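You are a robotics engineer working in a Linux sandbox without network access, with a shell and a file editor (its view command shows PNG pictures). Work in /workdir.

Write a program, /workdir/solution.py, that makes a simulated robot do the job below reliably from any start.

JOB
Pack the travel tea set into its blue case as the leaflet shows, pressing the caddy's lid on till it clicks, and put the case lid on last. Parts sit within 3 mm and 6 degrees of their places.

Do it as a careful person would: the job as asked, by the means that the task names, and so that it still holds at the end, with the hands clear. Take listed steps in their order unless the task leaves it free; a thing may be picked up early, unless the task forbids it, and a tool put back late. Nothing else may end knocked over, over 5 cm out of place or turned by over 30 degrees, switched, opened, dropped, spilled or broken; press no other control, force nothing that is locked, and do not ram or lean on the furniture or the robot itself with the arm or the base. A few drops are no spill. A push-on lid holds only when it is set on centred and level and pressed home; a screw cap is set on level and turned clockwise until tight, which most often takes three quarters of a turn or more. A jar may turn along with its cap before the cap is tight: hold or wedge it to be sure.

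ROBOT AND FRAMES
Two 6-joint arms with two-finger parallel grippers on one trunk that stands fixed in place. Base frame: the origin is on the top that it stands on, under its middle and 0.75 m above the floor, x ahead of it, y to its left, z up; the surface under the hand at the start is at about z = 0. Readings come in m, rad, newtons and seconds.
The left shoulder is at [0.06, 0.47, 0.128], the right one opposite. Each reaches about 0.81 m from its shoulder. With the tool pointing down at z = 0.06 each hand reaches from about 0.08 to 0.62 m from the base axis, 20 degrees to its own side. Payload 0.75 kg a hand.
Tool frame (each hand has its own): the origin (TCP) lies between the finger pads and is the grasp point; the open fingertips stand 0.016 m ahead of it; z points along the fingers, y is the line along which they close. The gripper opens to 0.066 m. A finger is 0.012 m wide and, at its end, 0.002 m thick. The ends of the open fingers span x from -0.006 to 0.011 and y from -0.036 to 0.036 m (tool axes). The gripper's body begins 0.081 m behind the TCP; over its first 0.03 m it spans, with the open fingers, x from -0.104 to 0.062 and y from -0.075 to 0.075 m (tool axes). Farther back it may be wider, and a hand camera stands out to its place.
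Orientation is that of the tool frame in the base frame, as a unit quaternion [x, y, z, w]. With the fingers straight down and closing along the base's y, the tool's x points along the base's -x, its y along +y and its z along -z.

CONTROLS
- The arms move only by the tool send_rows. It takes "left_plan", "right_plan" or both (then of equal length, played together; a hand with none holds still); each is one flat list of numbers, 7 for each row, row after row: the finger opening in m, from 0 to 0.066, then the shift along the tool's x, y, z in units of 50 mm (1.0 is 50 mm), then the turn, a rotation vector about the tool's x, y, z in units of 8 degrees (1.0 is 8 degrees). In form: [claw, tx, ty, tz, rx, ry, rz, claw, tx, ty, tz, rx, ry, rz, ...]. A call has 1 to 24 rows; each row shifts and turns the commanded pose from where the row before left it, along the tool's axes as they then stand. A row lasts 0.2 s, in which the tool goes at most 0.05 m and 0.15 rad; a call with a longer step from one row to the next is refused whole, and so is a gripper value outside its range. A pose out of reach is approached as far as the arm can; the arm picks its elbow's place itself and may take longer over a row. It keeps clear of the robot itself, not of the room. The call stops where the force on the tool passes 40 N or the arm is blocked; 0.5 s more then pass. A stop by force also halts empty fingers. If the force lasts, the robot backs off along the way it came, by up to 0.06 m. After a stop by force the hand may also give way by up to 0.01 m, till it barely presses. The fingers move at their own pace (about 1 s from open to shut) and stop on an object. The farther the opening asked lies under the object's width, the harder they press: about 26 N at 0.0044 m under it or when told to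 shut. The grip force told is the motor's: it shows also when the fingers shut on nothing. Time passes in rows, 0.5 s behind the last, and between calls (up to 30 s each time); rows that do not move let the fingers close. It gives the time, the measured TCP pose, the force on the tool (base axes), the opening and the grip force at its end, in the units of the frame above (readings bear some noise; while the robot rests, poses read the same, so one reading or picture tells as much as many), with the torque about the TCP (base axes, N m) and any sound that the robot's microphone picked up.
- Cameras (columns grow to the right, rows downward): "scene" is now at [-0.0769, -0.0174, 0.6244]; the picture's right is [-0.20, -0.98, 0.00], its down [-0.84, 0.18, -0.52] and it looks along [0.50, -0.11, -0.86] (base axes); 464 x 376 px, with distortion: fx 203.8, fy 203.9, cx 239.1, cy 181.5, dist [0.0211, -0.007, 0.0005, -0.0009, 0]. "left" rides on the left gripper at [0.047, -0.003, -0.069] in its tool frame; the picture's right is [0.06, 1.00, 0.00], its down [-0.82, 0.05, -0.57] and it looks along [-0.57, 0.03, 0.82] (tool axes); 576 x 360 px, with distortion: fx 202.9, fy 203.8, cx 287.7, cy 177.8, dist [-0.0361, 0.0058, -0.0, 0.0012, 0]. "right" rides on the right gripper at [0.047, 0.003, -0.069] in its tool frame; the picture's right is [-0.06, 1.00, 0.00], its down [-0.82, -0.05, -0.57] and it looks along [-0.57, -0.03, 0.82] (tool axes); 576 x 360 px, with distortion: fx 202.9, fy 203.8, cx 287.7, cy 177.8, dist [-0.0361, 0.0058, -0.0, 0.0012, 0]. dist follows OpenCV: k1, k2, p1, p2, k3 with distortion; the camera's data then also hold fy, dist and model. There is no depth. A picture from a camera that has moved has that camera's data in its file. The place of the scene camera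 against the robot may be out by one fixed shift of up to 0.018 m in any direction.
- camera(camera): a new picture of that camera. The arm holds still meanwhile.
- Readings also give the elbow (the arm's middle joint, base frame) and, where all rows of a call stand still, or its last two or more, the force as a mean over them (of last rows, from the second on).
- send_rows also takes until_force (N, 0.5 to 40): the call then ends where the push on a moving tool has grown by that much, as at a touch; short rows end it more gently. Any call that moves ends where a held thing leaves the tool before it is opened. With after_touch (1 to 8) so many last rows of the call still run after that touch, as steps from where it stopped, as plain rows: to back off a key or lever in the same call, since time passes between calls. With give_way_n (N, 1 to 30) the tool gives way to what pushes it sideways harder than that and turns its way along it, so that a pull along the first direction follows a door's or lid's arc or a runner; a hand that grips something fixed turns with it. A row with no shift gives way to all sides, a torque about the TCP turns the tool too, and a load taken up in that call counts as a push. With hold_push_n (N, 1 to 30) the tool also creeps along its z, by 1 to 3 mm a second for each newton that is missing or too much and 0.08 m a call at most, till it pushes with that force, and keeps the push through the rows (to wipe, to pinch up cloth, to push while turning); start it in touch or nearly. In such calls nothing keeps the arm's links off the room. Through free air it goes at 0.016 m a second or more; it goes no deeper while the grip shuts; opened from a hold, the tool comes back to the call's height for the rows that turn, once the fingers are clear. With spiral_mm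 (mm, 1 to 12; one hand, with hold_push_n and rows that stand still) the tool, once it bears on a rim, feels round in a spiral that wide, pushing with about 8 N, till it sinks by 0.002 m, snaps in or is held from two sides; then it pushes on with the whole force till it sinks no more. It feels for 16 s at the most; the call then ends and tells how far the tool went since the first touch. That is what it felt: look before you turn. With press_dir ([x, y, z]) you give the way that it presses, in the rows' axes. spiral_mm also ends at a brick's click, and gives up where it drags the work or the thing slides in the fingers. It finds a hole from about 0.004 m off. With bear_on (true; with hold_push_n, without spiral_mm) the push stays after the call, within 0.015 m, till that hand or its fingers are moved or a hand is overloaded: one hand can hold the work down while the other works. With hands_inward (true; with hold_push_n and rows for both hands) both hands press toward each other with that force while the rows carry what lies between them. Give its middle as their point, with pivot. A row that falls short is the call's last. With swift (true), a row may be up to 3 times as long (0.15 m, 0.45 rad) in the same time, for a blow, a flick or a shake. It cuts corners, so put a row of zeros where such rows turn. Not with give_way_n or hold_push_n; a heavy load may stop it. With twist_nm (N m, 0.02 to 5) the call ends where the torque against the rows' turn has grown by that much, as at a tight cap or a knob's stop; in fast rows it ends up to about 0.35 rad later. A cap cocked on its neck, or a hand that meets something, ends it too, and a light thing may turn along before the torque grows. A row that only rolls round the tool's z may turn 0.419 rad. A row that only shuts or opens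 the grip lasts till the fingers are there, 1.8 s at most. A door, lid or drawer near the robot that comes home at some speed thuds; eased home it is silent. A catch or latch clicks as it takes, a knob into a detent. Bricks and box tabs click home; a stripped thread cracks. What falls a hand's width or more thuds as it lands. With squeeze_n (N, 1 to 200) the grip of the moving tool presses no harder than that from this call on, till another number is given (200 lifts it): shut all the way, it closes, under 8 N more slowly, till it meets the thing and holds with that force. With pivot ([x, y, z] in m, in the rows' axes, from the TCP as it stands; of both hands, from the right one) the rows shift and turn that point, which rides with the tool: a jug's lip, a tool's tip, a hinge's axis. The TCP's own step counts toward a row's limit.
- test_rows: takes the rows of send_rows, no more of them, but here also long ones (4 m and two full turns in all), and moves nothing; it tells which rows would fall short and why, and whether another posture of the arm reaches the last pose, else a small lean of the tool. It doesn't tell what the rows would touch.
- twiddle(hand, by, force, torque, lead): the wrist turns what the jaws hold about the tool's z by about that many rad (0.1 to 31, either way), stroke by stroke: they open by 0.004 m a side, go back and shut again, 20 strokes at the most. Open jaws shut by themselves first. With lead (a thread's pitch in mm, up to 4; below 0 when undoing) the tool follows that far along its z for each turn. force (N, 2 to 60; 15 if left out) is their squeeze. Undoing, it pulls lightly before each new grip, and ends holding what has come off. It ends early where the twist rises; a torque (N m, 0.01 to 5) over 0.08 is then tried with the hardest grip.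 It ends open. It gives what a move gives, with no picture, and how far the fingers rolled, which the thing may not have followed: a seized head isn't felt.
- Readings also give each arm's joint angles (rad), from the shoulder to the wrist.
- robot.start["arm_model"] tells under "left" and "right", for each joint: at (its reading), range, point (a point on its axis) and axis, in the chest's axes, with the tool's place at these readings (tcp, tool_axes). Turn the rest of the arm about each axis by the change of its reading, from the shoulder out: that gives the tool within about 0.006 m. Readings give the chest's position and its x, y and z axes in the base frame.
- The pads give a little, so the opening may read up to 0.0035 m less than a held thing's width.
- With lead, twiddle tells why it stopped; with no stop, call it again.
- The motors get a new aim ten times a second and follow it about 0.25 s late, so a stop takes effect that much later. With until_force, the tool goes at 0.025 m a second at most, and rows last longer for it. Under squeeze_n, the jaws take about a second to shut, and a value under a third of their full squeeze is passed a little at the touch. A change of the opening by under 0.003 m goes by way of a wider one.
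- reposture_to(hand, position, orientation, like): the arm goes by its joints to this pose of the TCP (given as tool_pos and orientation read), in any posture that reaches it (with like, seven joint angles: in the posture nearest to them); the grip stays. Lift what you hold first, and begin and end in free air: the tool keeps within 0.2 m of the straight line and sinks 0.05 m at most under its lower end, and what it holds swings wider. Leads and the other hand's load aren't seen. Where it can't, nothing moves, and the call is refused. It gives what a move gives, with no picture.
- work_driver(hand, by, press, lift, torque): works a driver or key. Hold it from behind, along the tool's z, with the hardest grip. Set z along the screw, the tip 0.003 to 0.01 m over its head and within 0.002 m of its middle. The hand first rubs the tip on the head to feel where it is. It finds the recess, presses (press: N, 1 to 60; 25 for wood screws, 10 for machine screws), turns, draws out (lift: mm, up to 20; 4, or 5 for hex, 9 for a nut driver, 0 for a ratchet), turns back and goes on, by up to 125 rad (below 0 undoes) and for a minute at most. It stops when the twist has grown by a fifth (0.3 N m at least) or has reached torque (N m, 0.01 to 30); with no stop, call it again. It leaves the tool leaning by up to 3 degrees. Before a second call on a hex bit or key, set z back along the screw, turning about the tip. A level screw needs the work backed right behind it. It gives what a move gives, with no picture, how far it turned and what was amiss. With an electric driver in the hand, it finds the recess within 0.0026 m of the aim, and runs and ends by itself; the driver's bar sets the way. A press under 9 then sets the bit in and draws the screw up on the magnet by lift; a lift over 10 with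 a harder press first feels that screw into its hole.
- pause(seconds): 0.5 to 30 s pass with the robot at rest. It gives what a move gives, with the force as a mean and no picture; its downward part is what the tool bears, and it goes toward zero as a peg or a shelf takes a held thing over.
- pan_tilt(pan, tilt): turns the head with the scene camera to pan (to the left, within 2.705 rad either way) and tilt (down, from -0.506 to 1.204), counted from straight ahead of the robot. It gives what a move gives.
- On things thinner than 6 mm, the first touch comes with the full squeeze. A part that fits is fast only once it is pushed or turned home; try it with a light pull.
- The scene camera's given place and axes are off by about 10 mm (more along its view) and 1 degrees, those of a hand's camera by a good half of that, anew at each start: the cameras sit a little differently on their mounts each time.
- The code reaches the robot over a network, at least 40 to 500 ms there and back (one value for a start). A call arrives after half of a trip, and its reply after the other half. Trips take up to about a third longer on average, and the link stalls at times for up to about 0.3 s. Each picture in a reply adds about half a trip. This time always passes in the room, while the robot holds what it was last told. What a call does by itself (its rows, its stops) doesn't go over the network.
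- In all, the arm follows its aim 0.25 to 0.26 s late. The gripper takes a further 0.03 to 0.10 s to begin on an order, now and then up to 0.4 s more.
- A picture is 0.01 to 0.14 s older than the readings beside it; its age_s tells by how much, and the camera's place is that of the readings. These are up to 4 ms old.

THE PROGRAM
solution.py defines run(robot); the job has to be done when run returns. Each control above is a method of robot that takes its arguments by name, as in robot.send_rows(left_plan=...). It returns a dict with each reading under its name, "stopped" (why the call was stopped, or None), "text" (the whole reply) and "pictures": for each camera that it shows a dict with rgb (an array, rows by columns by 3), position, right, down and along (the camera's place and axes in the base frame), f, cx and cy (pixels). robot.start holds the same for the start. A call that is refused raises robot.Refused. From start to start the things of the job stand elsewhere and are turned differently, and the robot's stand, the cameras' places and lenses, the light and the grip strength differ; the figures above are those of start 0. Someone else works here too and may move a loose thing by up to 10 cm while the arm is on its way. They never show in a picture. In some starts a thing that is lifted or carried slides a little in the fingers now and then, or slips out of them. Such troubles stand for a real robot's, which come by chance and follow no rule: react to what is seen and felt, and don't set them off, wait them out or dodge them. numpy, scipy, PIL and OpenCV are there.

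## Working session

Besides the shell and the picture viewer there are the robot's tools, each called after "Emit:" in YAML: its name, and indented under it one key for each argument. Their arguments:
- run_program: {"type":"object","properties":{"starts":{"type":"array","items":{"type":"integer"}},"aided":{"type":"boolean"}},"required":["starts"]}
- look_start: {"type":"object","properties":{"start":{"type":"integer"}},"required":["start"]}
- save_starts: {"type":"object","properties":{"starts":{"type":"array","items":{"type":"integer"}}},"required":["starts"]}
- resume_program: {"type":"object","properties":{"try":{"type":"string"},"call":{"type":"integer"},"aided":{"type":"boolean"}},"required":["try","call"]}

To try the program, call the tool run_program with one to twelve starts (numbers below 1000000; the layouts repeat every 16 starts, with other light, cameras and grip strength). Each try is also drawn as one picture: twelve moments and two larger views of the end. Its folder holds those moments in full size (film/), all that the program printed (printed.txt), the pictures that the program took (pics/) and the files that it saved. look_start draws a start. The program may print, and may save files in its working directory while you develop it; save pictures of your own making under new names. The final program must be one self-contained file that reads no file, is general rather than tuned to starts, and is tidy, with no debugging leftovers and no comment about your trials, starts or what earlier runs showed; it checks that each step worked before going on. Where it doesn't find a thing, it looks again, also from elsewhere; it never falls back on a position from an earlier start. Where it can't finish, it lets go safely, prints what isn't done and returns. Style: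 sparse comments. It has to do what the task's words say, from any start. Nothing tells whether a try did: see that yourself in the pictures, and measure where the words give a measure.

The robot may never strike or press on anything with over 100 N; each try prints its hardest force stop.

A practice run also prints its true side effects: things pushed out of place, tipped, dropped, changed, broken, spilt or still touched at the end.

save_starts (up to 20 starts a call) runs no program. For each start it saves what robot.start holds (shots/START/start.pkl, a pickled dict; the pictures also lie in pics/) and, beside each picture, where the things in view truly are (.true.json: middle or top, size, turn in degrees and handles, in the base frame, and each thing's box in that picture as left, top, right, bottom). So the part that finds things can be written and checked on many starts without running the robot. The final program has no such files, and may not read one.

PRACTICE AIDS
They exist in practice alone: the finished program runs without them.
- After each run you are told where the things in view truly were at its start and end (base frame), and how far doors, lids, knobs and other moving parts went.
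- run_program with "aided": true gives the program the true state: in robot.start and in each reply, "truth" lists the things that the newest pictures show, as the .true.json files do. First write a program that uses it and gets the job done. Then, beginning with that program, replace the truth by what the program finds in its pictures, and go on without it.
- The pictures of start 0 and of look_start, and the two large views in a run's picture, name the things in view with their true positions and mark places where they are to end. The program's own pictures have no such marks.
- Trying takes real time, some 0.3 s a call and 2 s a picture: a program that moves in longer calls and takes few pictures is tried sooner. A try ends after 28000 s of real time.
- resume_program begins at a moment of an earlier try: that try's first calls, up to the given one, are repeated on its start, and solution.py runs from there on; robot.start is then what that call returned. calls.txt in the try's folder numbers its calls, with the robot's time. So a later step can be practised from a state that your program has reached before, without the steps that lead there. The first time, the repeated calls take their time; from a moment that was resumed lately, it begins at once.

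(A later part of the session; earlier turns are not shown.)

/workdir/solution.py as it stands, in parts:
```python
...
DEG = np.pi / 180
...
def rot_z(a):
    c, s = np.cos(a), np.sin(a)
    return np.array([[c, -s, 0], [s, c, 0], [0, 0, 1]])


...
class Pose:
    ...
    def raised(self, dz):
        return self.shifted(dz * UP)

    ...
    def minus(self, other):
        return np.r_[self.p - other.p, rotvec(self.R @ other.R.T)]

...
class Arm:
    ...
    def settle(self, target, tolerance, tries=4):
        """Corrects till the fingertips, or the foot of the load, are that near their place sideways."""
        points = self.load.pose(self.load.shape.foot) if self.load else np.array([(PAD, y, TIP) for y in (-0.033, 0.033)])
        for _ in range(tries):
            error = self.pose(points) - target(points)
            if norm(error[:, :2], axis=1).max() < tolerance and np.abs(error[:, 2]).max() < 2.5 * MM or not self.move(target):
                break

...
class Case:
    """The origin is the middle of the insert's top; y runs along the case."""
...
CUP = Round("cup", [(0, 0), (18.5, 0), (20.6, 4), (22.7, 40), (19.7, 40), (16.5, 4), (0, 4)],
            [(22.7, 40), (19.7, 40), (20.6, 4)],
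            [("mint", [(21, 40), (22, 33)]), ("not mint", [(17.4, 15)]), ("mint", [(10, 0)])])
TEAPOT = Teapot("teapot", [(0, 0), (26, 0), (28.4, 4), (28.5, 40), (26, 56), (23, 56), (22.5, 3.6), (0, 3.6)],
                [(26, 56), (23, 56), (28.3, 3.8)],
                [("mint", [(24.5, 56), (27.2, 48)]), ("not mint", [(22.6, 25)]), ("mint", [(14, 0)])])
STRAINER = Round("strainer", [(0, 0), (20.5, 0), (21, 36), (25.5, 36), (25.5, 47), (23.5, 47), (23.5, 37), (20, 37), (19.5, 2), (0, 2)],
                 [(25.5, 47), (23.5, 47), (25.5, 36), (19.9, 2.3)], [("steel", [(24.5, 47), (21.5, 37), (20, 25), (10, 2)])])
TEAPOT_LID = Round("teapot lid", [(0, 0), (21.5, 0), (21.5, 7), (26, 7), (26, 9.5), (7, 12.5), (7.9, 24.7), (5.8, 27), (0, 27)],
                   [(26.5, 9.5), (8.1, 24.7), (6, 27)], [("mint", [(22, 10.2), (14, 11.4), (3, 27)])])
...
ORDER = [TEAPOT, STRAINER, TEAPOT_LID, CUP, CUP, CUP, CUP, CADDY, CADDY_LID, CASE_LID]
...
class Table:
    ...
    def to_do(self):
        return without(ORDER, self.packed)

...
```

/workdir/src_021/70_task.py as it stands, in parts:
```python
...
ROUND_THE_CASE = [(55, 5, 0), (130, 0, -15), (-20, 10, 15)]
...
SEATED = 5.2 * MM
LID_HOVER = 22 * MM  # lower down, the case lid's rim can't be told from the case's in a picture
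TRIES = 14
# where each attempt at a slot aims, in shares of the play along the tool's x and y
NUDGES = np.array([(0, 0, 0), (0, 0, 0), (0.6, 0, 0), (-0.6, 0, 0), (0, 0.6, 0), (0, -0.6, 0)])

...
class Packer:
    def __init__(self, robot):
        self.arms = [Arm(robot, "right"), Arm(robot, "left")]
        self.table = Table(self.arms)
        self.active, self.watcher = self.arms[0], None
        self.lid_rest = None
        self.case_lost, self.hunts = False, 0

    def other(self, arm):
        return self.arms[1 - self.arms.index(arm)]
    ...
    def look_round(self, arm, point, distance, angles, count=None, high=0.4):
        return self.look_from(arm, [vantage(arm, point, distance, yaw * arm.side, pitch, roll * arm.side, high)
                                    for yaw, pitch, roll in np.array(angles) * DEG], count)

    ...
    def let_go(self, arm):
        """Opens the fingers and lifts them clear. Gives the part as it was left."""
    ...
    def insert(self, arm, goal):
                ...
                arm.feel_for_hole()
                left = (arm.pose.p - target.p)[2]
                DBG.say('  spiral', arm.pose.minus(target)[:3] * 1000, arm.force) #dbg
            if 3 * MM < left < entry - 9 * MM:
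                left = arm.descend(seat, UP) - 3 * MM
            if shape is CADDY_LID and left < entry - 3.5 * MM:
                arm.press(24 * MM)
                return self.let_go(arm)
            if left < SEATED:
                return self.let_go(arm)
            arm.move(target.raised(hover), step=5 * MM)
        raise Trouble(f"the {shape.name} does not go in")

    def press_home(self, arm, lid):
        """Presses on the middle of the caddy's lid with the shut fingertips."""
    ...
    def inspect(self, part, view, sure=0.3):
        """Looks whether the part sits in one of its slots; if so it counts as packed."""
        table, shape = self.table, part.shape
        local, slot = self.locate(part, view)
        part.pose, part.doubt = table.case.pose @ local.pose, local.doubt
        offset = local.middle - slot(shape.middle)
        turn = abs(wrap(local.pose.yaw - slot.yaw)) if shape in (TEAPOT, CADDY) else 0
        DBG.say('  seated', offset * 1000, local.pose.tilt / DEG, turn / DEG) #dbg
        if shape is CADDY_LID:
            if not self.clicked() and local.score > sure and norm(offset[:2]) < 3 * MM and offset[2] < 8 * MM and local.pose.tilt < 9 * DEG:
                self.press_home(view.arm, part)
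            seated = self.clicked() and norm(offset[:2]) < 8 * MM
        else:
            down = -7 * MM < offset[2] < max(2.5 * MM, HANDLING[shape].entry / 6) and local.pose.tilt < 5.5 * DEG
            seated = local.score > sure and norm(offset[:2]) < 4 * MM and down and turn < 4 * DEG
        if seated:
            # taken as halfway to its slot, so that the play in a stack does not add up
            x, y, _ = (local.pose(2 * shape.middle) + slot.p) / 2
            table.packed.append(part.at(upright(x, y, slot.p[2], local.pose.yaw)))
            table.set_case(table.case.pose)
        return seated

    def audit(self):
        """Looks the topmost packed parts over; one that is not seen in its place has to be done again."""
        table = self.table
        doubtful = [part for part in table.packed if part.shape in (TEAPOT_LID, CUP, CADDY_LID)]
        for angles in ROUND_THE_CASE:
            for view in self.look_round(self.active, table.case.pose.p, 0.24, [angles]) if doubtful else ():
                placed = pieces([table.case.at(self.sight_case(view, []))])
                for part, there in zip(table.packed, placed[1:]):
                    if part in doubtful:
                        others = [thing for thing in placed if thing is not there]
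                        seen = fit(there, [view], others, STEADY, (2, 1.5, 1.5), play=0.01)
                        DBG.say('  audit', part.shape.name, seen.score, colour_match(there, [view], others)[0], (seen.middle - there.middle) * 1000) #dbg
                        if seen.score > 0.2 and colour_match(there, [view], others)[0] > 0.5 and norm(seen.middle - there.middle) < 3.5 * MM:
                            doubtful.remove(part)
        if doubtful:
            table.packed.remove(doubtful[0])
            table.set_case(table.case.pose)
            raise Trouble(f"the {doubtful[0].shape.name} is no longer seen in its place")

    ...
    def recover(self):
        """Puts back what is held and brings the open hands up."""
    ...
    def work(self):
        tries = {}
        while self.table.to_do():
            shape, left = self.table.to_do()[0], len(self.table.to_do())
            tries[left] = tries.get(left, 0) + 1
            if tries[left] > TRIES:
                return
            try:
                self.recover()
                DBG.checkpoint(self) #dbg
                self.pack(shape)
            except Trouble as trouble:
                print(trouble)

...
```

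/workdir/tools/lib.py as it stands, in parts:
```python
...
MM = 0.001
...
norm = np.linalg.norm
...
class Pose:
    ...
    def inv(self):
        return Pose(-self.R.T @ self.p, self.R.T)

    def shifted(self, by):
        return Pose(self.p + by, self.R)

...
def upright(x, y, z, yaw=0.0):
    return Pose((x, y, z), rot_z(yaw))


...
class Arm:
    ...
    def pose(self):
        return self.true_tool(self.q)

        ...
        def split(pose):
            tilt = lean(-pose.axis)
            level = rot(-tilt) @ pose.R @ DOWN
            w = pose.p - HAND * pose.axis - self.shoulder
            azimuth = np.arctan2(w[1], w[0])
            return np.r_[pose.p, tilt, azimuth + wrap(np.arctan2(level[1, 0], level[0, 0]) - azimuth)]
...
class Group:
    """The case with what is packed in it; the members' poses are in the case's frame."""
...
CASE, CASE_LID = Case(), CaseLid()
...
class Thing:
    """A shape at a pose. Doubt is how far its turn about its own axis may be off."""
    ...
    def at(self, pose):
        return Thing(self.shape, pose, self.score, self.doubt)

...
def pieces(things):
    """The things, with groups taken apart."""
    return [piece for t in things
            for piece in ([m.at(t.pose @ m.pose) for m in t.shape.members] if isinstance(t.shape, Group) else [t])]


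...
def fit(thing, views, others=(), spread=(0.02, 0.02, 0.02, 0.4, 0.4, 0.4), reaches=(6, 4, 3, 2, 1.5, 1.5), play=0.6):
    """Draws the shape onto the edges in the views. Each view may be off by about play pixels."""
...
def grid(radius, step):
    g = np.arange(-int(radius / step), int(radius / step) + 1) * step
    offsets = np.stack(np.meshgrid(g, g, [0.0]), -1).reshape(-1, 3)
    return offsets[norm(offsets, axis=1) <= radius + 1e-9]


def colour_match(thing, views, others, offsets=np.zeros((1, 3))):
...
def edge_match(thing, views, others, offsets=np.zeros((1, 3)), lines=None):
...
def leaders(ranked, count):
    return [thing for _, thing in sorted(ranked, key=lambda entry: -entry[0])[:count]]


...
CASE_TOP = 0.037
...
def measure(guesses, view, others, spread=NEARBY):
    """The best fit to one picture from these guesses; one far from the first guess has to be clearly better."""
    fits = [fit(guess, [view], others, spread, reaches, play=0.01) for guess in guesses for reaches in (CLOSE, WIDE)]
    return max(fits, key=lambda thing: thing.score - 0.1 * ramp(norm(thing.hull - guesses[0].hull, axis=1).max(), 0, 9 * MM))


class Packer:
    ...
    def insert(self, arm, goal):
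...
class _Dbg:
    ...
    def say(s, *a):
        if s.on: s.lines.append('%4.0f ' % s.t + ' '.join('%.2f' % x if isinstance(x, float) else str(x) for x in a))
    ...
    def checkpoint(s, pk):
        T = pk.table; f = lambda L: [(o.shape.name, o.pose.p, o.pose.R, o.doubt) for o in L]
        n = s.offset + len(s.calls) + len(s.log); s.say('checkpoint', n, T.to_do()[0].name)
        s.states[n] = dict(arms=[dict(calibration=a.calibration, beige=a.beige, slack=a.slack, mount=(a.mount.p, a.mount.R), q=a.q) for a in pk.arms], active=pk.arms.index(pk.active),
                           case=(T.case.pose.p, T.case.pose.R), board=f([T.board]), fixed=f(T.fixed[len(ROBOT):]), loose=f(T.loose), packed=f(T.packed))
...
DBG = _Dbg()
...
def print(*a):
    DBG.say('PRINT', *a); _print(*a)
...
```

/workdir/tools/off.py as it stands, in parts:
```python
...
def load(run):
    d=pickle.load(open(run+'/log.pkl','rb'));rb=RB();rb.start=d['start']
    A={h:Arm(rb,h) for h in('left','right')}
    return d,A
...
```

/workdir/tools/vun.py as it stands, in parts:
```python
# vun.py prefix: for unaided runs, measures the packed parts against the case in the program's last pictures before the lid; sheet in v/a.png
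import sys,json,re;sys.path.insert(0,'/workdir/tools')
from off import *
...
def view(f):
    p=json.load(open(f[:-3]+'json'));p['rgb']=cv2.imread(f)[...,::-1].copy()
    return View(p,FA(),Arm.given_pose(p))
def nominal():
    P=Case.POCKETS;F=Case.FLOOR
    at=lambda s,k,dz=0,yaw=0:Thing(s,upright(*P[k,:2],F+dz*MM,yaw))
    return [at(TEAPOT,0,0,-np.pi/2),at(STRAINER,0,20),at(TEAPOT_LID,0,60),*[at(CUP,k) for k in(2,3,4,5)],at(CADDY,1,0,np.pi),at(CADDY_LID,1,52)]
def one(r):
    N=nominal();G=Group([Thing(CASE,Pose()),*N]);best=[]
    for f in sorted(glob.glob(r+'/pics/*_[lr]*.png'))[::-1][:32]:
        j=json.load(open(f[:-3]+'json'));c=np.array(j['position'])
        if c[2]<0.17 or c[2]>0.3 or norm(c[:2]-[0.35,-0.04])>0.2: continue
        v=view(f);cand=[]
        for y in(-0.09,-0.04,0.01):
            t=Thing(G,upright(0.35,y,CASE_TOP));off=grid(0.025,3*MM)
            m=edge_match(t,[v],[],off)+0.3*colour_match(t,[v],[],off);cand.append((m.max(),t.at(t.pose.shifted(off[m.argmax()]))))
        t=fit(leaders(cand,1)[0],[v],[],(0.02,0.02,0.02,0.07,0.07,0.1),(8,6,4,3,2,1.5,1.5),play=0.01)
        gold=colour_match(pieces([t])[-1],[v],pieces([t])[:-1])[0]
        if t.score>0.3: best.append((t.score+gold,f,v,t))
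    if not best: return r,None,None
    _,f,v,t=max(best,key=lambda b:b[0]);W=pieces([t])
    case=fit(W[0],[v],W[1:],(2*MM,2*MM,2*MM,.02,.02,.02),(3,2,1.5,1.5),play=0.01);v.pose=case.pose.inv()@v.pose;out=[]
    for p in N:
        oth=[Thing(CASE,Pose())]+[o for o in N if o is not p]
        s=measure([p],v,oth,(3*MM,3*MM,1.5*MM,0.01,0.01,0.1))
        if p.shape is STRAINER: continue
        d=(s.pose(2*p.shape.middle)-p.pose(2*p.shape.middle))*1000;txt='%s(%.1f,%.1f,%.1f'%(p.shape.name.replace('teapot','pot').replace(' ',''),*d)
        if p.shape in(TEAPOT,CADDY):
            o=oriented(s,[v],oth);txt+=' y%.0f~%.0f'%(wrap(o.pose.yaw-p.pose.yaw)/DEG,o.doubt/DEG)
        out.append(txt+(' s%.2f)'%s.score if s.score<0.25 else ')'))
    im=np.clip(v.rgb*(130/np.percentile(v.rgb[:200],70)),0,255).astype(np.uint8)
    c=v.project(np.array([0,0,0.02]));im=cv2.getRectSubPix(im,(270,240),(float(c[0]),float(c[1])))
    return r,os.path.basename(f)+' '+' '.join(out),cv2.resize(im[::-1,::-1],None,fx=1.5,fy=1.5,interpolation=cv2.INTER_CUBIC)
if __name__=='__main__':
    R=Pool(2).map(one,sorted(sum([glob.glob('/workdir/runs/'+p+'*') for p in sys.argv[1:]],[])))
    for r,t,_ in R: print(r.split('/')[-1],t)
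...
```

View /workdir/v/a.png

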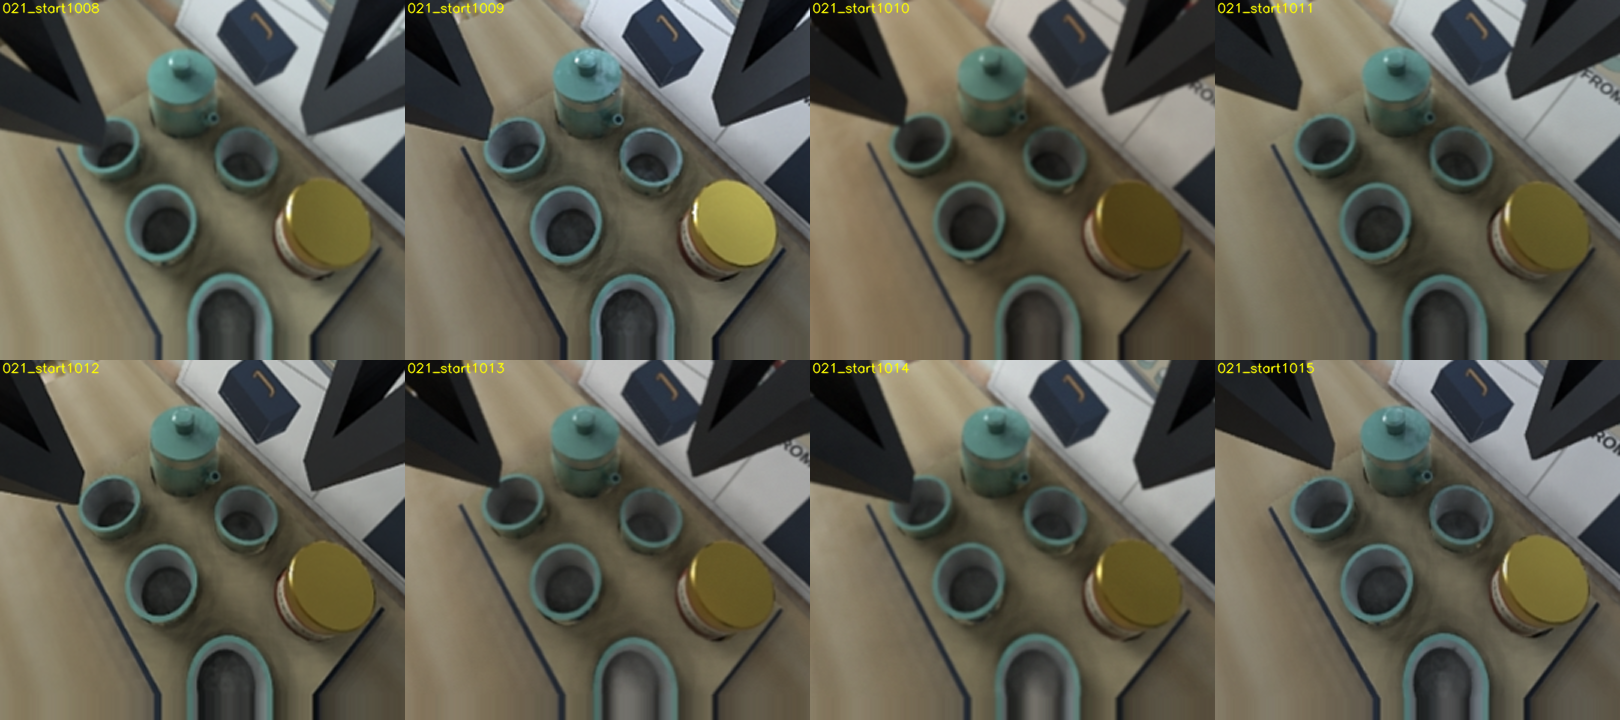

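```bash
cd /workdir && cat > tools/vlid.py <<'EOF'
# vlid.py prefix: teapot and its lid against the case, in every picture that shows them packed (unaided runs)
import sys;sys.path.insert(0,'/workdir/tools')
from vun import *
def two(r):
    N=nominal();C=Thing(CASE,Pose());rows=[];y0=None
    for f in sorted(glob.glob(r+'/pics/*_[lr]*.png'))[::-1]:
        j=json.load(open(f[:-3]+'json'));c=np.array(j['position'])
        if c[2]<0.12 or c[2]>0.3 or norm(c[:2]-[0.35,-0.04])>0.22 or int(os.path.basename(f)[:3])<110: continue
        v=view(f);G=Group([C,*N[:3]]);cand=[]
        for y in(-0.09,-0.04,0.01):
            t=Thing(G,upright(0.35,y,CASE_TOP));off=grid(0.025,3*MM)
            m=edge_match(t,[v],[],off)+0.3*colour_match(t,[v],[],off);cand.append((m.max(),t.at(t.pose.shifted(off[m.argmax()]))))
        t=fit(leaders(cand,1)[0],[v],[],(0.02,0.02,0.02,0.07,0.07,0.1),(8,6,4,3,2,1.5,1.5),play=0.01)
        there=[p for p in N[3:] if colour_match(p.at(t.pose@p.pose),[v],pieces([t]))[0]>0.55]
        W=[p.at(t.pose@p.pose) for p in N[:3]+there]
        case=fit(Thing(CASE,t.pose),[v],W,(4*MM,4*MM,4*MM,.03,.03,.03),(4,3,2,1.5,1.5),play=0.01)
        if case.score<0.33 or case.support<60: continue
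        v.pose=case.pose.inv()@v.pose;p=N[2]
        s=measure([p],v,[C,*N[:2],*there],(3*MM,3*MM,0.5*MM,0.01,0.01,0.1))
        if s.score>0.4 and s.support>35: rows.append([int(os.path.basename(f)[:3]),case.score,s.score,*((s.pose(2*p.shape.middle)-p.pose(2*p.shape.middle))*1000)])
    return r,np.array(rows)
if __name__=='__main__':
    np.set_printoptions(precision=1,suppress=True,linewidth=200,floatmode='fixed')
    for r,R in Pool(2).map(two,sorted(sum([glob.glob('/workdir/runs/'+p+'*') for p in sys.argv[1:]],[]))):
        if len(R): m=np.median(R[:,3:],0);print(r.split('/')[-1],len(R),'median',m,'off %.1f'%norm(m[:2]),'sd',R[:,3:].std(0),'x',R[::-1,3][::max(1,len(R)//9)])
        else: print(r,'none')
EOF
time python3 tools/vlid.py 021
```

```text
021_start1008 2 median [ 1.1 -1.9 -0.7] off 2.2 sd [1.0 0.0 0.1] x [0.1 2.2]
021_start1009 2 median [ 1.7 -0.3 -0.5] off 1.7 sd [1.0 0.1 0.0] x [0.7 2.7]
021_start1010 2 median [ 0.5 -0.8 -0.8] off 0.9 sd [0.9 0.3 0.1] x [-0.4  1.3]
021_start1011 2 median [ 0.5 -0.9 -0.4] off 1.0 sd [0.9 0.2 0.1] x [-0.3  1.4]
021_start1012 4 median [ 1.5 -2.0 -0.1] off 2.5 sd [1.1 0.2 0.2] x [2.1 3.4 0.8 0.8]
021_start1013 1 median [ 0.8  0.9 -0.6] off 1.2 sd [0.0 0.0 0.0] x [0.8]
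021_start1014 1 median [ 3.7 -1.9 -0.3] off 4.1 sd [0.0 0.0 0.0] x [3.7]
021_start1015 2 median [ 1.2 -2.0 -0.6] off 2.4 sd [0.8 0.1 0.1] x [0.5 2.0]
real	0m52.481s
user	1m38.818s
sys	0m1.536s
```

```bash
cd /workdir && for s in 1010 1012 1015; do echo == $s; cat runs/021_start$s/printed.txt; done; cat tools/dbg0.py | head -70
```

```text
== 1010
the cup does not sit right
the caddy lid is not where it was
the caddy lid is not where it was
The tea set is packed.
== 1012
the case lid caught on something
The tea set is packed.
== 1015
the teapot is not where it was
the fingers met something on the way to the caddy lid
The tea set is packed.


import pickle, time, traceback
np.set_printoptions(suppress=True, linewidth=200, precision=1, floatmode='fixed')
class _Dbg:
    def __init__(s): s.log = []; s.tag = ''; s.truth = None; s.calls = []; s.on = True; s.fits = []; s.lines = []; s.t = 0; s.worlds = []; s.states = {}; s.offset = 0; s.start = None
    def view(s, v, pic):
        if not s.on: return
        v.n = len(s.log)
        s.log.append(dict(h=v.arm.name, tag=s.tag, pic={**pic, 'rgb': None, 'png': cv2.imencode('.png', np.asarray(pic['rgb']))[1]}, cal=v.arm.calibration.copy(), beige=v.arm.beige, width=v.arm.width, truth=s.truth, t=v.arm.reply['t']))
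    def sent(s, arm, rows, opt):
        s.t = arm.reply['t']
        s.calls.append(dict(h=arm.name, n=len(rows), opt=opt, q=arm.q, p=arm.pose.p, F=arm.force, w=arm.width, t=arm.reply['t'], tag=s.tag, stopped=arm.reply['stopped'], text=arm.reply['text']))
        extra = arm.reply['text'].split('head pan')[-1].split('\n')[1:]
        extra = [e for e in extra if 'force on the tool changed' not in e]
        if extra: s.say('   TEXT', ' | '.join(extra)[:330])
        if arm.reply.get('truth'): s.truth = arm.reply['truth']
    def reply(s, r):
        if 'heard' in r.get('text', ''): s.say('   CAMTEXT', r['text'][-200:])
        if r.get('truth'): s.truth = r['truth']
    def say(s, *a):
        if s.on: s.lines.append('%4.0f ' % s.t + ' '.join('%.2f' % x if isinstance(x, float) else str(x) for x in a))
    def pk(s, t): return [(o.shape.name, o.pose.p, o.pose.R) for o in pieces(t)]
    def seen(s, arm, what, before, after, view, others):
        if not s.on: return
        s.fits.append(dict(n=view.n, what=what, before=s.pk([before]), after=s.pk([after]), others=s.pk([o for o in others if o not in ROBOT]), score=after.score))
        d = after.pose.minus(before.pose); d[:3] = after.middle - before.middle
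        x = view.tool.inv() @ after.pose
        s.say(f'  #{view.n} {what} {after.shape.name} s={after.score:.2f} n={after.support:.0f}', d[:3] * 1000, d[3:] / DEG, *([x(HANDLING[after.shape].contact * UP) * 1000] if what == 'hand' else []))
    def plan(s, pk, part, plan):
        t = part.pose @ plan.grip; g = (pk.case.pose if plan.direct else Pose()) @ plan.goal @ plan.grip
        yaw = lambda T: round(np.degrees(np.arctan2(-T.R[1, 0], -T.R[0, 0])))
        s.say(f'PLAN {part.shape.name} at', part.pose.p * 1000, f'tilt {part.pose.tilt / DEG:.0f} {plan.arm.name} cost {plan.cost:.1f} pitch {np.degrees(np.arcsin(plan.grip.R[2, 0])):.0f} yaw {yaw(t)}->{yaw(g)}', 'direct' if plan.direct else 'RELAY')
    def world(s, pk): s.worlds.append(s.pk([o for o in pk.table.obstacles() if o not in ROBOT]))
    def spoil(s, target, shape, attempt): return target
    def checkpoint(s, pk):
        T = pk.table; f = lambda L: [(o.shape.name, o.pose.p, o.pose.R, o.doubt) for o in L]
        n = s.offset + len(s.calls) + len(s.log); s.say('checkpoint', n, T.to_do()[0].name)
        s.states[n] = dict(arms=[dict(calibration=a.calibration, beige=a.beige, slack=a.slack, mount=(a.mount.p, a.mount.R), q=a.q) for a in pk.arms], active=pk.arms.index(pk.active),
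                           case=(T.case.pose.p, T.case.pose.R), board=f([T.board]), fixed=f(T.fixed[len(ROBOT):]), loose=f(T.loose), packed=f(T.packed))
    def restore(s, pk, st):
        SH = {x.name: x for x in ORDER + [BOARD, LEAFLET]}; T = pk.table; g = lambda L: [Thing(SH[n], Pose(p, R), 0.5, d) for n, p, R, d in L]
        for a, e in zip(pk.arms, st['arms']): a.calibration, a.beige, a.slack, a.q = e['calibration'], e['beige'], e['slack'], e['q']; a.opening = a.width = FULL_OPEN
        T.board = g(st['board'])[0]; T.fixed += g(st['fixed']); T.loose = g(st['loose']); T.packed = g(st['packed']); T.set_case(Pose(*st['case'])); pk.active = pk.arms[st['active']]
    def save(s, robot):
        open('debug.txt', 'w').write('\n'.join(s.lines) + '\n')
        pickle.dump(dict(log=s.log, start=s.start or dict(robot.start), states=s.states, calls=s.calls, fits=s.fits, worlds=s.worlds), open('log.pkl', 'wb'))
DBG = _Dbg()
_print = print
def print(*a):
    DBG.say('PRINT', *a); _print(*a)
_run = run
def run(robot):
    t0 = time.time()
    try: _run(robot)
    except Exception: print(traceback.format_exc()[-700:])
    print('real %.0f s, cpu %.0f s, %d pictures, %d calls, t=%.0f' % (time.time() - t0, time.process_time(), len(DBG.log), len(DBG.calls), DBG.t))
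    DBG.save(robot)
```

```bash
cd /workdir && awk '/PLAN teapot lid/{f=1} f{print} /checkpoint.*cup/{if(f)exit}' runs/016_start13/debug.txt | cut -c1-170; cat > /tmp/tseat.py <<'EOF'
import glob,re,numpy as np
np.set_printoptions(precision=1,suppress=True,linewidth=200,floatmode='fixed')
vec=lambda l:[np.array(x.split(),float) for x in re.findall(r'\[([^\]]*)\]',l)]
R={}
for r in sorted(glob.glob('/workdir/runs/01[69]_start*')+glob.glob('/workdir/runs/02*_start*/')):
    try: L=open(r+'/debug.txt').read().split('\n')
    except: continue
    name=down=hov=None
    for l in L:
        if 'PLAN' in l: name=l.split('PLAN ')[1].split(' at')[0];arm='left' if ' left ' in l else 'right';down=None;yaw=l.split('yaw ')[1].split()[0]
        if 'hover error' in l: hov=vec(l)[0][:3]
        if '   down' in l: down=vec(l)[0]
        if 'seated' in l and down is not None: R.setdefault(name,[]).append((r.strip('/')[-11:],arm,yaw,hov,down,vec(l)[0]))
for n,V in R.items():
    D=np.array([v[4] for v in V]);S=np.array([v[5] for v in V]);H=np.array([v[3] for v in V]);ok=(np.abs(S).max(1)<5)&(np.abs(D[:,:2]).max(1)<5);D,S,H=D[ok],S[ok],H[ok]
    print(n,len(D),'hover',H[:,:2].mean(0),H[:,:2].std(0),'down',D[:,:2].mean(0),D[:,:2].std(0),'seated',S.mean(0),S.std(0),'corr',[round(np.corrcoef(D[:,k],S[:,k])[0,1],2) for k in(0,1)],'resid',(S-D)[:,:2].std(0))
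for v in R['teapot lid']: print(*v)
EOF
python3 /tmp/tseat.py
```

```text
 179 PLAN teapot lid at [104.1 207.2  -0.0] tilt 0 left cost 0.3 pitch 0 yaw -90->-178 direct
 184   #26 look teapot lid s=0.56 n=77 [ 0.1 -1.7 -1.5] [-0.1  0.4 -0.0]
 186   #27 look teapot lid s=0.00 n=77 [-0.2 -0.1 -0.2] [-0.2  0.3  0.0]
 186   discover teapot lid:0.57 [103.9 282.3   0.0]
 186 PRINT the teapot lid is not where it was
 186 checkpoint 104 teapot lid
 186 PLAN teapot lid at [103.8 282.3   0.0] tilt 0 left cost 0.3 pitch 0 yaw 45->62 direct
 193   #28 look teapot lid s=0.64 n=87 [ 0.2  0.5 -1.3] [-0.3 -0.0 -0.0]
 194   #29 look teapot lid s=0.58 n=153 [ 0.0 -0.0  1.0] [-0.3  0.0 -0.0]
 198    free [ 0.2 -0.7 12.7] [ 0.8 -0.8  3.8]
 199    down 6.35 [ 0.2 -0.4  6.6] [-0.4 -0.3  3.4]
 200    down 0.00 [-0.3  0.0 -0.3] [ 1.9 -0.5  3.9]
 202   grasp error [-0.6 -0.6  0.5] width 13.80 32.70
 203   #30 hand teapot lid s=0.52 n=33 [-0.7 -0.2  0.5] [ 0.3  0.2 -0.0] [2.2 0.3 8.5]
 210   #31 hand teapot lid s=0.44 n=28 [0.0 0.0 0.5] [-0.3 -0.8 -0.0] [2.2 0.4 8.0]
 210   #31 case case s=0.61 n=190 [-0.5  0.0  0.2] [ 0.1 -0.0  0.0]
 211   hover error [-0.1 -0.7  2.5  0.0  0.1  0.0]
 211   #32 hand teapot lid s=0.43 n=28 [ 0.0 -0.1  0.1] [-0.1 -0.4 -0.0] [2.3 0.4 7.9]
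 211   #32 case case s=0.62 n=188 [-0.6  0.1  0.1] [ 0.2 -0.1  0.0]
 213   hover error [-0.1  0.7 -1.6  0.2  0.1  0.0]
 214    free [ 0.3  0.4 10.8] [ 12.0 -15.3   1.9]
 215    down 8.12 [ 0.4 -0.2  9.2] [ 11.6 -14.5   1.5]
 216    down 5.41 [-0.3 -0.4  4.6] [ 12.7 -15.5   1.3]
 217    down 2.30 [-0.1 -0.2  2.5] [  9.6 -14.1   1.6]
 218    down 0.00 [ 0.3 -0.6  2.4] [ 10.5 -15.1   3.2]
 219   left -0.59
 224   level 0.57 0.99
 224   #33 set teapot lid s=0.57 n=77 [ 0.5 -0.0 -2.6] [-0.1  0.0 -0.0]
 224   #33 case case s=0.51 n=194 [-0.4 -0.0  0.4] [-0.3 -0.0  0.0]
 224   seated [-0.6  0.9 -2.4] 0.34 0.00
 224 checkpoint 132 cup
teapot 23 hover [-0.0 -0.1] [0.4 0.4] down [ 0.2 -0.6] [0.5 0.5] seated [ 0.4 -0.6 -0.2] [0.5 0.6 0.2] corr [np.float64(0.76), np.float64(0.7)] resid [0.4 0.4]
strainer 28 hover [0.0 0.1] [0.5 0.5] down [ 0.3 -0.5] [0.7 0.7] seated [-0.1  0.3 -0.3] [0.8 1.0 1.0] corr [np.float64(0.26), np.float64(0.3)] resid [0.9 1.0]
teapot lid 23 hover [-0.2 -0.1] [0.4 0.4] down [ 0.3 -0.5] [0.5 0.5] seated [ 0.2 -0.3 -2.0] [0.7 0.9 1.0] corr [np.float64(0.57), np.float64(0.67)] resid [0.6 0.7]
cup 89 hover [-0.1  0.0] [0.4 0.4] down [ 0.3 -0.1] [0.6 0.8] seated [ 0.4  0.0 -1.5] [0.7 0.9 0.7] corr [np.float64(0.49), np.float64(0.7)] resid [0.7 0.7]
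caddy 25 hover [-0.1 -0.0] [0.4 0.4] down [0.2 0.2] [0.5 0.5] seated [ 0.2  0.2 -1.9] [0.7 0.7 1.1] corr [np.float64(0.68), np.float64(0.73)] resid [0.5 0.5]
caddy lid 22 hover [0.1 0.0] [0.5 0.3] down [0.4 0.5] [0.4 0.5] seated [-0.0  0.3 -0.6] [0.9 0.7 1.4] corr [np.float64(0.05), np.float64(0.1)] resid [0.9 0.8]
case lid 20 hover [-0.2 -0.1] [0.7 0.5] down [0.3 0.4] [0.8 0.7] seated [-0.5  0.4 -0.9] [1.1 0.8 0.4] corr [np.float64(0.34), np.float64(0.51)] resid [1.1 0.8]
016_start13 left 45->62 [-0.1  0.7 -1.6] [ 0.3 -0.6  2.4] [-0.6  0.9 -2.4]
016_start14 left -135->-179 [-0.9 -0.3 -0.2] [ 0.4 -0.2  2.9] [-0.7 -0.6 -2.1]
016_start18 left 60->75 [-0.1  0.3  0.8] [0.1 0.2 2.0] [-0.1  0.7 -2.6]
016_start20 left -178->-60 [-0.3 -0.5 -0.5] [0.1 0.1 2.7] [-0.2  0.3 -1.6]
016_start21 left 0->-90 [ 0.0 -0.6  0.4] [ 0.6 -0.8  4.5] [ 0.8  0.5 -2.1]
016_start26 right -165->179 [ 0.2 -0.5 -0.5] [-0.7  0.2  1.8] [-1.3  0.1 -2.5]
016_start32 left -90->-179 [-1.2 -0.1  1.8] [-0.7 -0.8  2.8] [-0.7 -0.7 -2.1]
019_start29 left -90->-179 [-0.4 -0.1  0.1] [ 0.6 -0.4  2.8] [-0.4 -0.8 -2.4]
019_start30 left 45->16 [-0.5  0.4  0.2] [ 0.2 -0.3  2.6] [ 0.6  0.0 -2.5]
019_start31 left 75->75 [ 0.3  0.3 -0.6] [ 0.8 -0.7  2.3] [ 1.0 -0.5 -2.5]
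019_start33 left 75->77 [-0.2  0.4  1.1] [ 0.3 -0.2  2.9] [ 1.1 -0.2 -2.2]
019_start37 left -150->-165 [ 0.0 -0.9 -0.9] [ 0.2 -0.8  2.9] [-0.4 -0.6 -1.7]
019_start38 right 0->-59 [-0.2  0.0  0.4] [-0.1 -1.0  2.5] [ 0.1 -1.5 -1.9]
019_start40 left 0->-89 [ 0.3 -0.4 -0.6] [0.2 0.3 1.1] [ 0.3  0.3 -2.5]
020_start39 left 0->76 [-0.6 -0.0 -0.2] [ 1.2 -1.4  7.6] [ 1.3 -1.3  2.0]
020_start39 left -44->-179 [-0.2 -0.1  0.3] [0.3 0.4 1.8] [ 0.5  1.0 -2.7]
020_start41 left 75->-180 [-0.2  0.1  0.6] [ 0.7 -0.6  2.1] [-0.0  0.9 -2.8]
020_start42 right -165->-180 [-0.3 -0.2  0.6] [ 0.6 -0.7  3.6] [-0.6 -1.6 -2.8]
020_start43 left 2->-91 [-0.3  0.1  0.3] [ 1.6 -0.4  6.9] [ 1.1 -0.0 -2.0]
020_start44 left 90->-90 [-0.4 -0.3 -0.4] [ 0.0 -0.8  2.3] [ 0.2 -0.8 -0.6]
020_start50 left 60->75 [-0.1 -0.2 -0.2] [ 0.1 -0.5  2.4] [ 1.1 -0.3 -2.6]
020_start52 left -178->-75 [ 0.5  0.1 -1.8] [ 0.3 -1.3  4.2] [ 1.0 -2.7 -0.4]
020_start56 left 0->-151 [-0.3  0.3 -1.3] [-0.1 -0.8  2.3] [-0.1 -0.3 -2.8]
```

```bash
cd /workdir && (python3 tools/vun.py 016 020 | cut -c1-90; python3 tools/verify.py 016; python3 tools/verify.py 020) 2>&1 | sed -E 's/cup\([^)]*\) ?//g' | cut -c1-150
```

```text
016_start13 384_right.png pot(1.6,-0.9,0.1 y1~6) potlid(2.0,0.3,-0.7) cu
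016_start14 367_right.png pot(0.8,0.1,-0.1 y-0~174) potlid(1.2,0.1,0.1) 
016_start15 None
016_start18 372_right.png pot(0.7,-0.7,-0.5 y-1~176 s0.24) potlid(0.8,1.0,-0.8) cup(2.1,0.
016_start20 402_right.png pot(0.6,0.4,0.1 y-2~174) potlid(0.6,1.4,0.2) c
016_start21 499_right.png pot(1.0,0.5,-0.2 y1~178) potlid(2.2,3.2,-0.7) 
016_start26 372_right.png pot(-0.3,1.0,0.4 y-23~180 s0.23) potlid(0.9,1.4,-0.9) cup(1.0,0.
016_start32 383_right.png pot(1.7,-0.3,-0.1 y9~174) potlid(1.2,0.1,-0.5) 
020_start39 None
020_start41 459_right.png pot(0.0,0.0,0.0 y0~180 s0.00) potlid(0.0,0.0,0.0 s0.00) cup(-0.1
020_start42 None
020_start43 None
020_start44 465_right.png pot(0.5,0.5,0.5 y-5~178) potlid(1.6,1.3,-0.3) 
020_start50 566_right.png pot(-0.7,-0.8,0.2 y3~174 s0.25) potlid(0.9,1.0,-1.1) cup(1.5,0.3
020_start52 446_right.png pot(-1.3,-1.7,-0.2 y-56~174) potlid(0.2,-1.2,-0.9) cup(-0.3,0.2,
020_start56 444_right.png pot(-1.2,-1.7,-0.6 y2~64) potlid(-0.1,0.1,0.5) 
/016_start13 case -90.0 lid(1,-1,0) lid(1,-0,0) teap(1,-1,0 y-89) cadd(1,-1,0 y-91) stra(2,-1,0)
/016_start14 case -90.0 lid(-0,1,0) lid(-0,-0,0) teap(-0,-1,0 y-89) cadd(-0,1,0 y-91) stra(1,-1,0)
/016_start18 case -90.0 lid(1,1,0) lid(-0,-0,0) teap(1,0,0 y-89) cadd(1,1,0 y-93) stra(-0,-0,0)
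/016_start20 case -91.0 lid(-2,0,0) lid(3,-0,0) teap(2,-1,0 y-91) cadd(-2,0,0 y-91) stra(3,-1,0)
/016_start21 case -90.0 lid(1,1,0) lid(1,3,0) teap(1,1,0 y-90) cadd(1,1,0 y-92) stra(1,2,0)
/016_start26 case -90.0 lid(1,0,0) lid(-0,-0,0) teap(-1,-1,0 y-88) cadd(1,0,0 y-91) stra(-0,-0,0)
/016_start32 case -90.0 lid(1,0,0) lid(1,-1,0) teap(1,-2,0 y-89) cadd(1,0,0 y-92) stra(1,-1,0)
/020_start39 case -90.0 lid(-0,0,0) lid(2,1,0) teap(1,-1,0 y-89) cadd(-0,0,0 y-91) stra(2,-0,0)
/020_start41 case -90.0 lid(1,0,0) lid(1,-0,0) teap(1,-2,0 y-91) cadd(1,0,0 y-89) stra(1,-1,0)
/020_start42 case -90.0 lid(-0,-1,0) lid(2,-3,0) teap(1,-2,0 y-89) cadd(-0,-1,0 y-90) stra(2,-2,0)
/020_start43 case -90.0 lid(-0,1,0) lid(2,-1,0) teap(1,-1,0 y-90) cadd(-0,1,0 y-90) stra(2,-1,0)
/020_start44 case -90.0 lid(1,1,0) lid(1,-0,0) teap(1,-1,0 y-90) cadd(1,1,0 y-92) stra(1,-0,0)
/020_start50 case -90.0 lid(-1,0,0) lid(-0,-1,0) teap(-1,-1,0 y-87) cadd(-1,0,0 y-91) stra(-1,-0,0)
/020_start52 case -90.0 lid(-1,-1,0) lid(-0,-3,0) teap(-1,-1,0 y-90) cadd(-1,-1,0 y-91) stra(-0,-2,0)
/020_start56 case -90.0 lid(1,1,0) lid(1,-1,0) teap(-0,-1,0 y-90) cadd(1,1,0 y-91) stra(-0,-1,0)
```

```bash
cd /workdir && python3 - <<'EOF'
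p='src/70_task.py';s=open(p).read()
def rep(old,new):
    global s
    assert s.count(old)==1,old
    s=s.replace(old,new)
rep("""            if left < SEATED:
                return self.let_go(arm)
""","""            if left < SEATED:
                if shape in STACK:
                    arm.settle(target.raised(left + 0.5 * MM), 0.6 * MM)
                    DBG.say('  trimmed', arm.pose.minus(target)[:3] * 1000, arm.force) #dbg
                return self.let_go(arm)
""")
rep("""TRIES = 14
""","""TRIES = 14
STACK = (TEAPOT, STRAINER, TEAPOT_LID)  # their play adds up, so they are centred with more care
""")
rep("""            seated = local.score > sure and norm(offset[:2]) < 4 * MM and down and turn < 4 * DEG
        if seated:
            # taken as halfway to its slot, so that the play in a stack does not add up
            x, y, _ = (local.pose(2 * shape.middle) + slot.p) / 2
""","""            centred = shape not in STACK or norm(top[:2] - Case.POCKETS[0, :2]) < (1.9 + 0.2 * self.tries[len(table.packed)]) * MM
            seated = local.score > sure and norm(offset[:2]) < 4 * MM and centred and down and turn < 4 * DEG
        if seated:
            x, y, _ = (top + slot.p) / 2
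""")
rep("""        offset = local.middle - slot(shape.middle)
""","""        offset, top = local.middle - slot(shape.middle), local.pose(2 * shape.middle)
        DBG.say('  axis', (top[:2] - Case.POCKETS[0, :2]) * 1000) if shape in STACK else 0 #dbg
""")
rep("""        tries = {}
        while self.table.to_do():
            shape, left = self.table.to_do()[0], len(self.table.to_do())
            tries[left] = tries.get(left, 0) + 1
            if tries[left] > TRIES:
                return
            try:
                self.recover()
                DBG.checkpoint(self) #dbg
                self.pack(shape)
""","""        table = self.table
        while table.to_do() and self.tries[len(table.packed)] < TRIES:
            self.tries[len(table.packed)] += 1
            try:
                self.recover()
                DBG.checkpoint(self) #dbg
                self.pack(table.to_do()[0])
""")
rep("""        self.case_lost, self.hunts = False, 0
""","""        self.case_lost, self.hunts = False, 0
        self.tries = [0] * len(ORDER)
""")
open(p,'w').write(s)
EOF
cat > tools/hook_stack.py <<'EOF'
# stops after the teapot lid and prints the true offsets of the stack
_pack = Packer.pack
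def pack(self, shape):
    if shape is CUP:
        self.look_round(self.active, self.table.case.pose.p, 0.24, ROUND_THE_CASE, 1)
        T = {t['name']: t for t in DBG.truth or []}; c = T.get('tea set case'); out = []
        for n in ('green travel teapot', 'steel tea strainer', 'green teapot lid'):
            if c and n in T:
                p = rot_z(-(c['yaw'] + 90) * DEG) @ (np.array(T[n]['centre']) - c['centre']) * 1000 - [31.2, 66.3 - 6.5 * ('travel' in n), 0]
                out.append('%s %.1f %.1f' % (n.split()[-1], *p[:2]))
        print('TRUE', *out); self.tries = [99] * 10
        return
    _pack(self, shape)
Packer.pack = pack
EOF
python3 tools/build.py dev tools/hook_stack.py && python3 -c "import ast;ast.parse(open('solution.py').read())"
```

```text
(no output)
```

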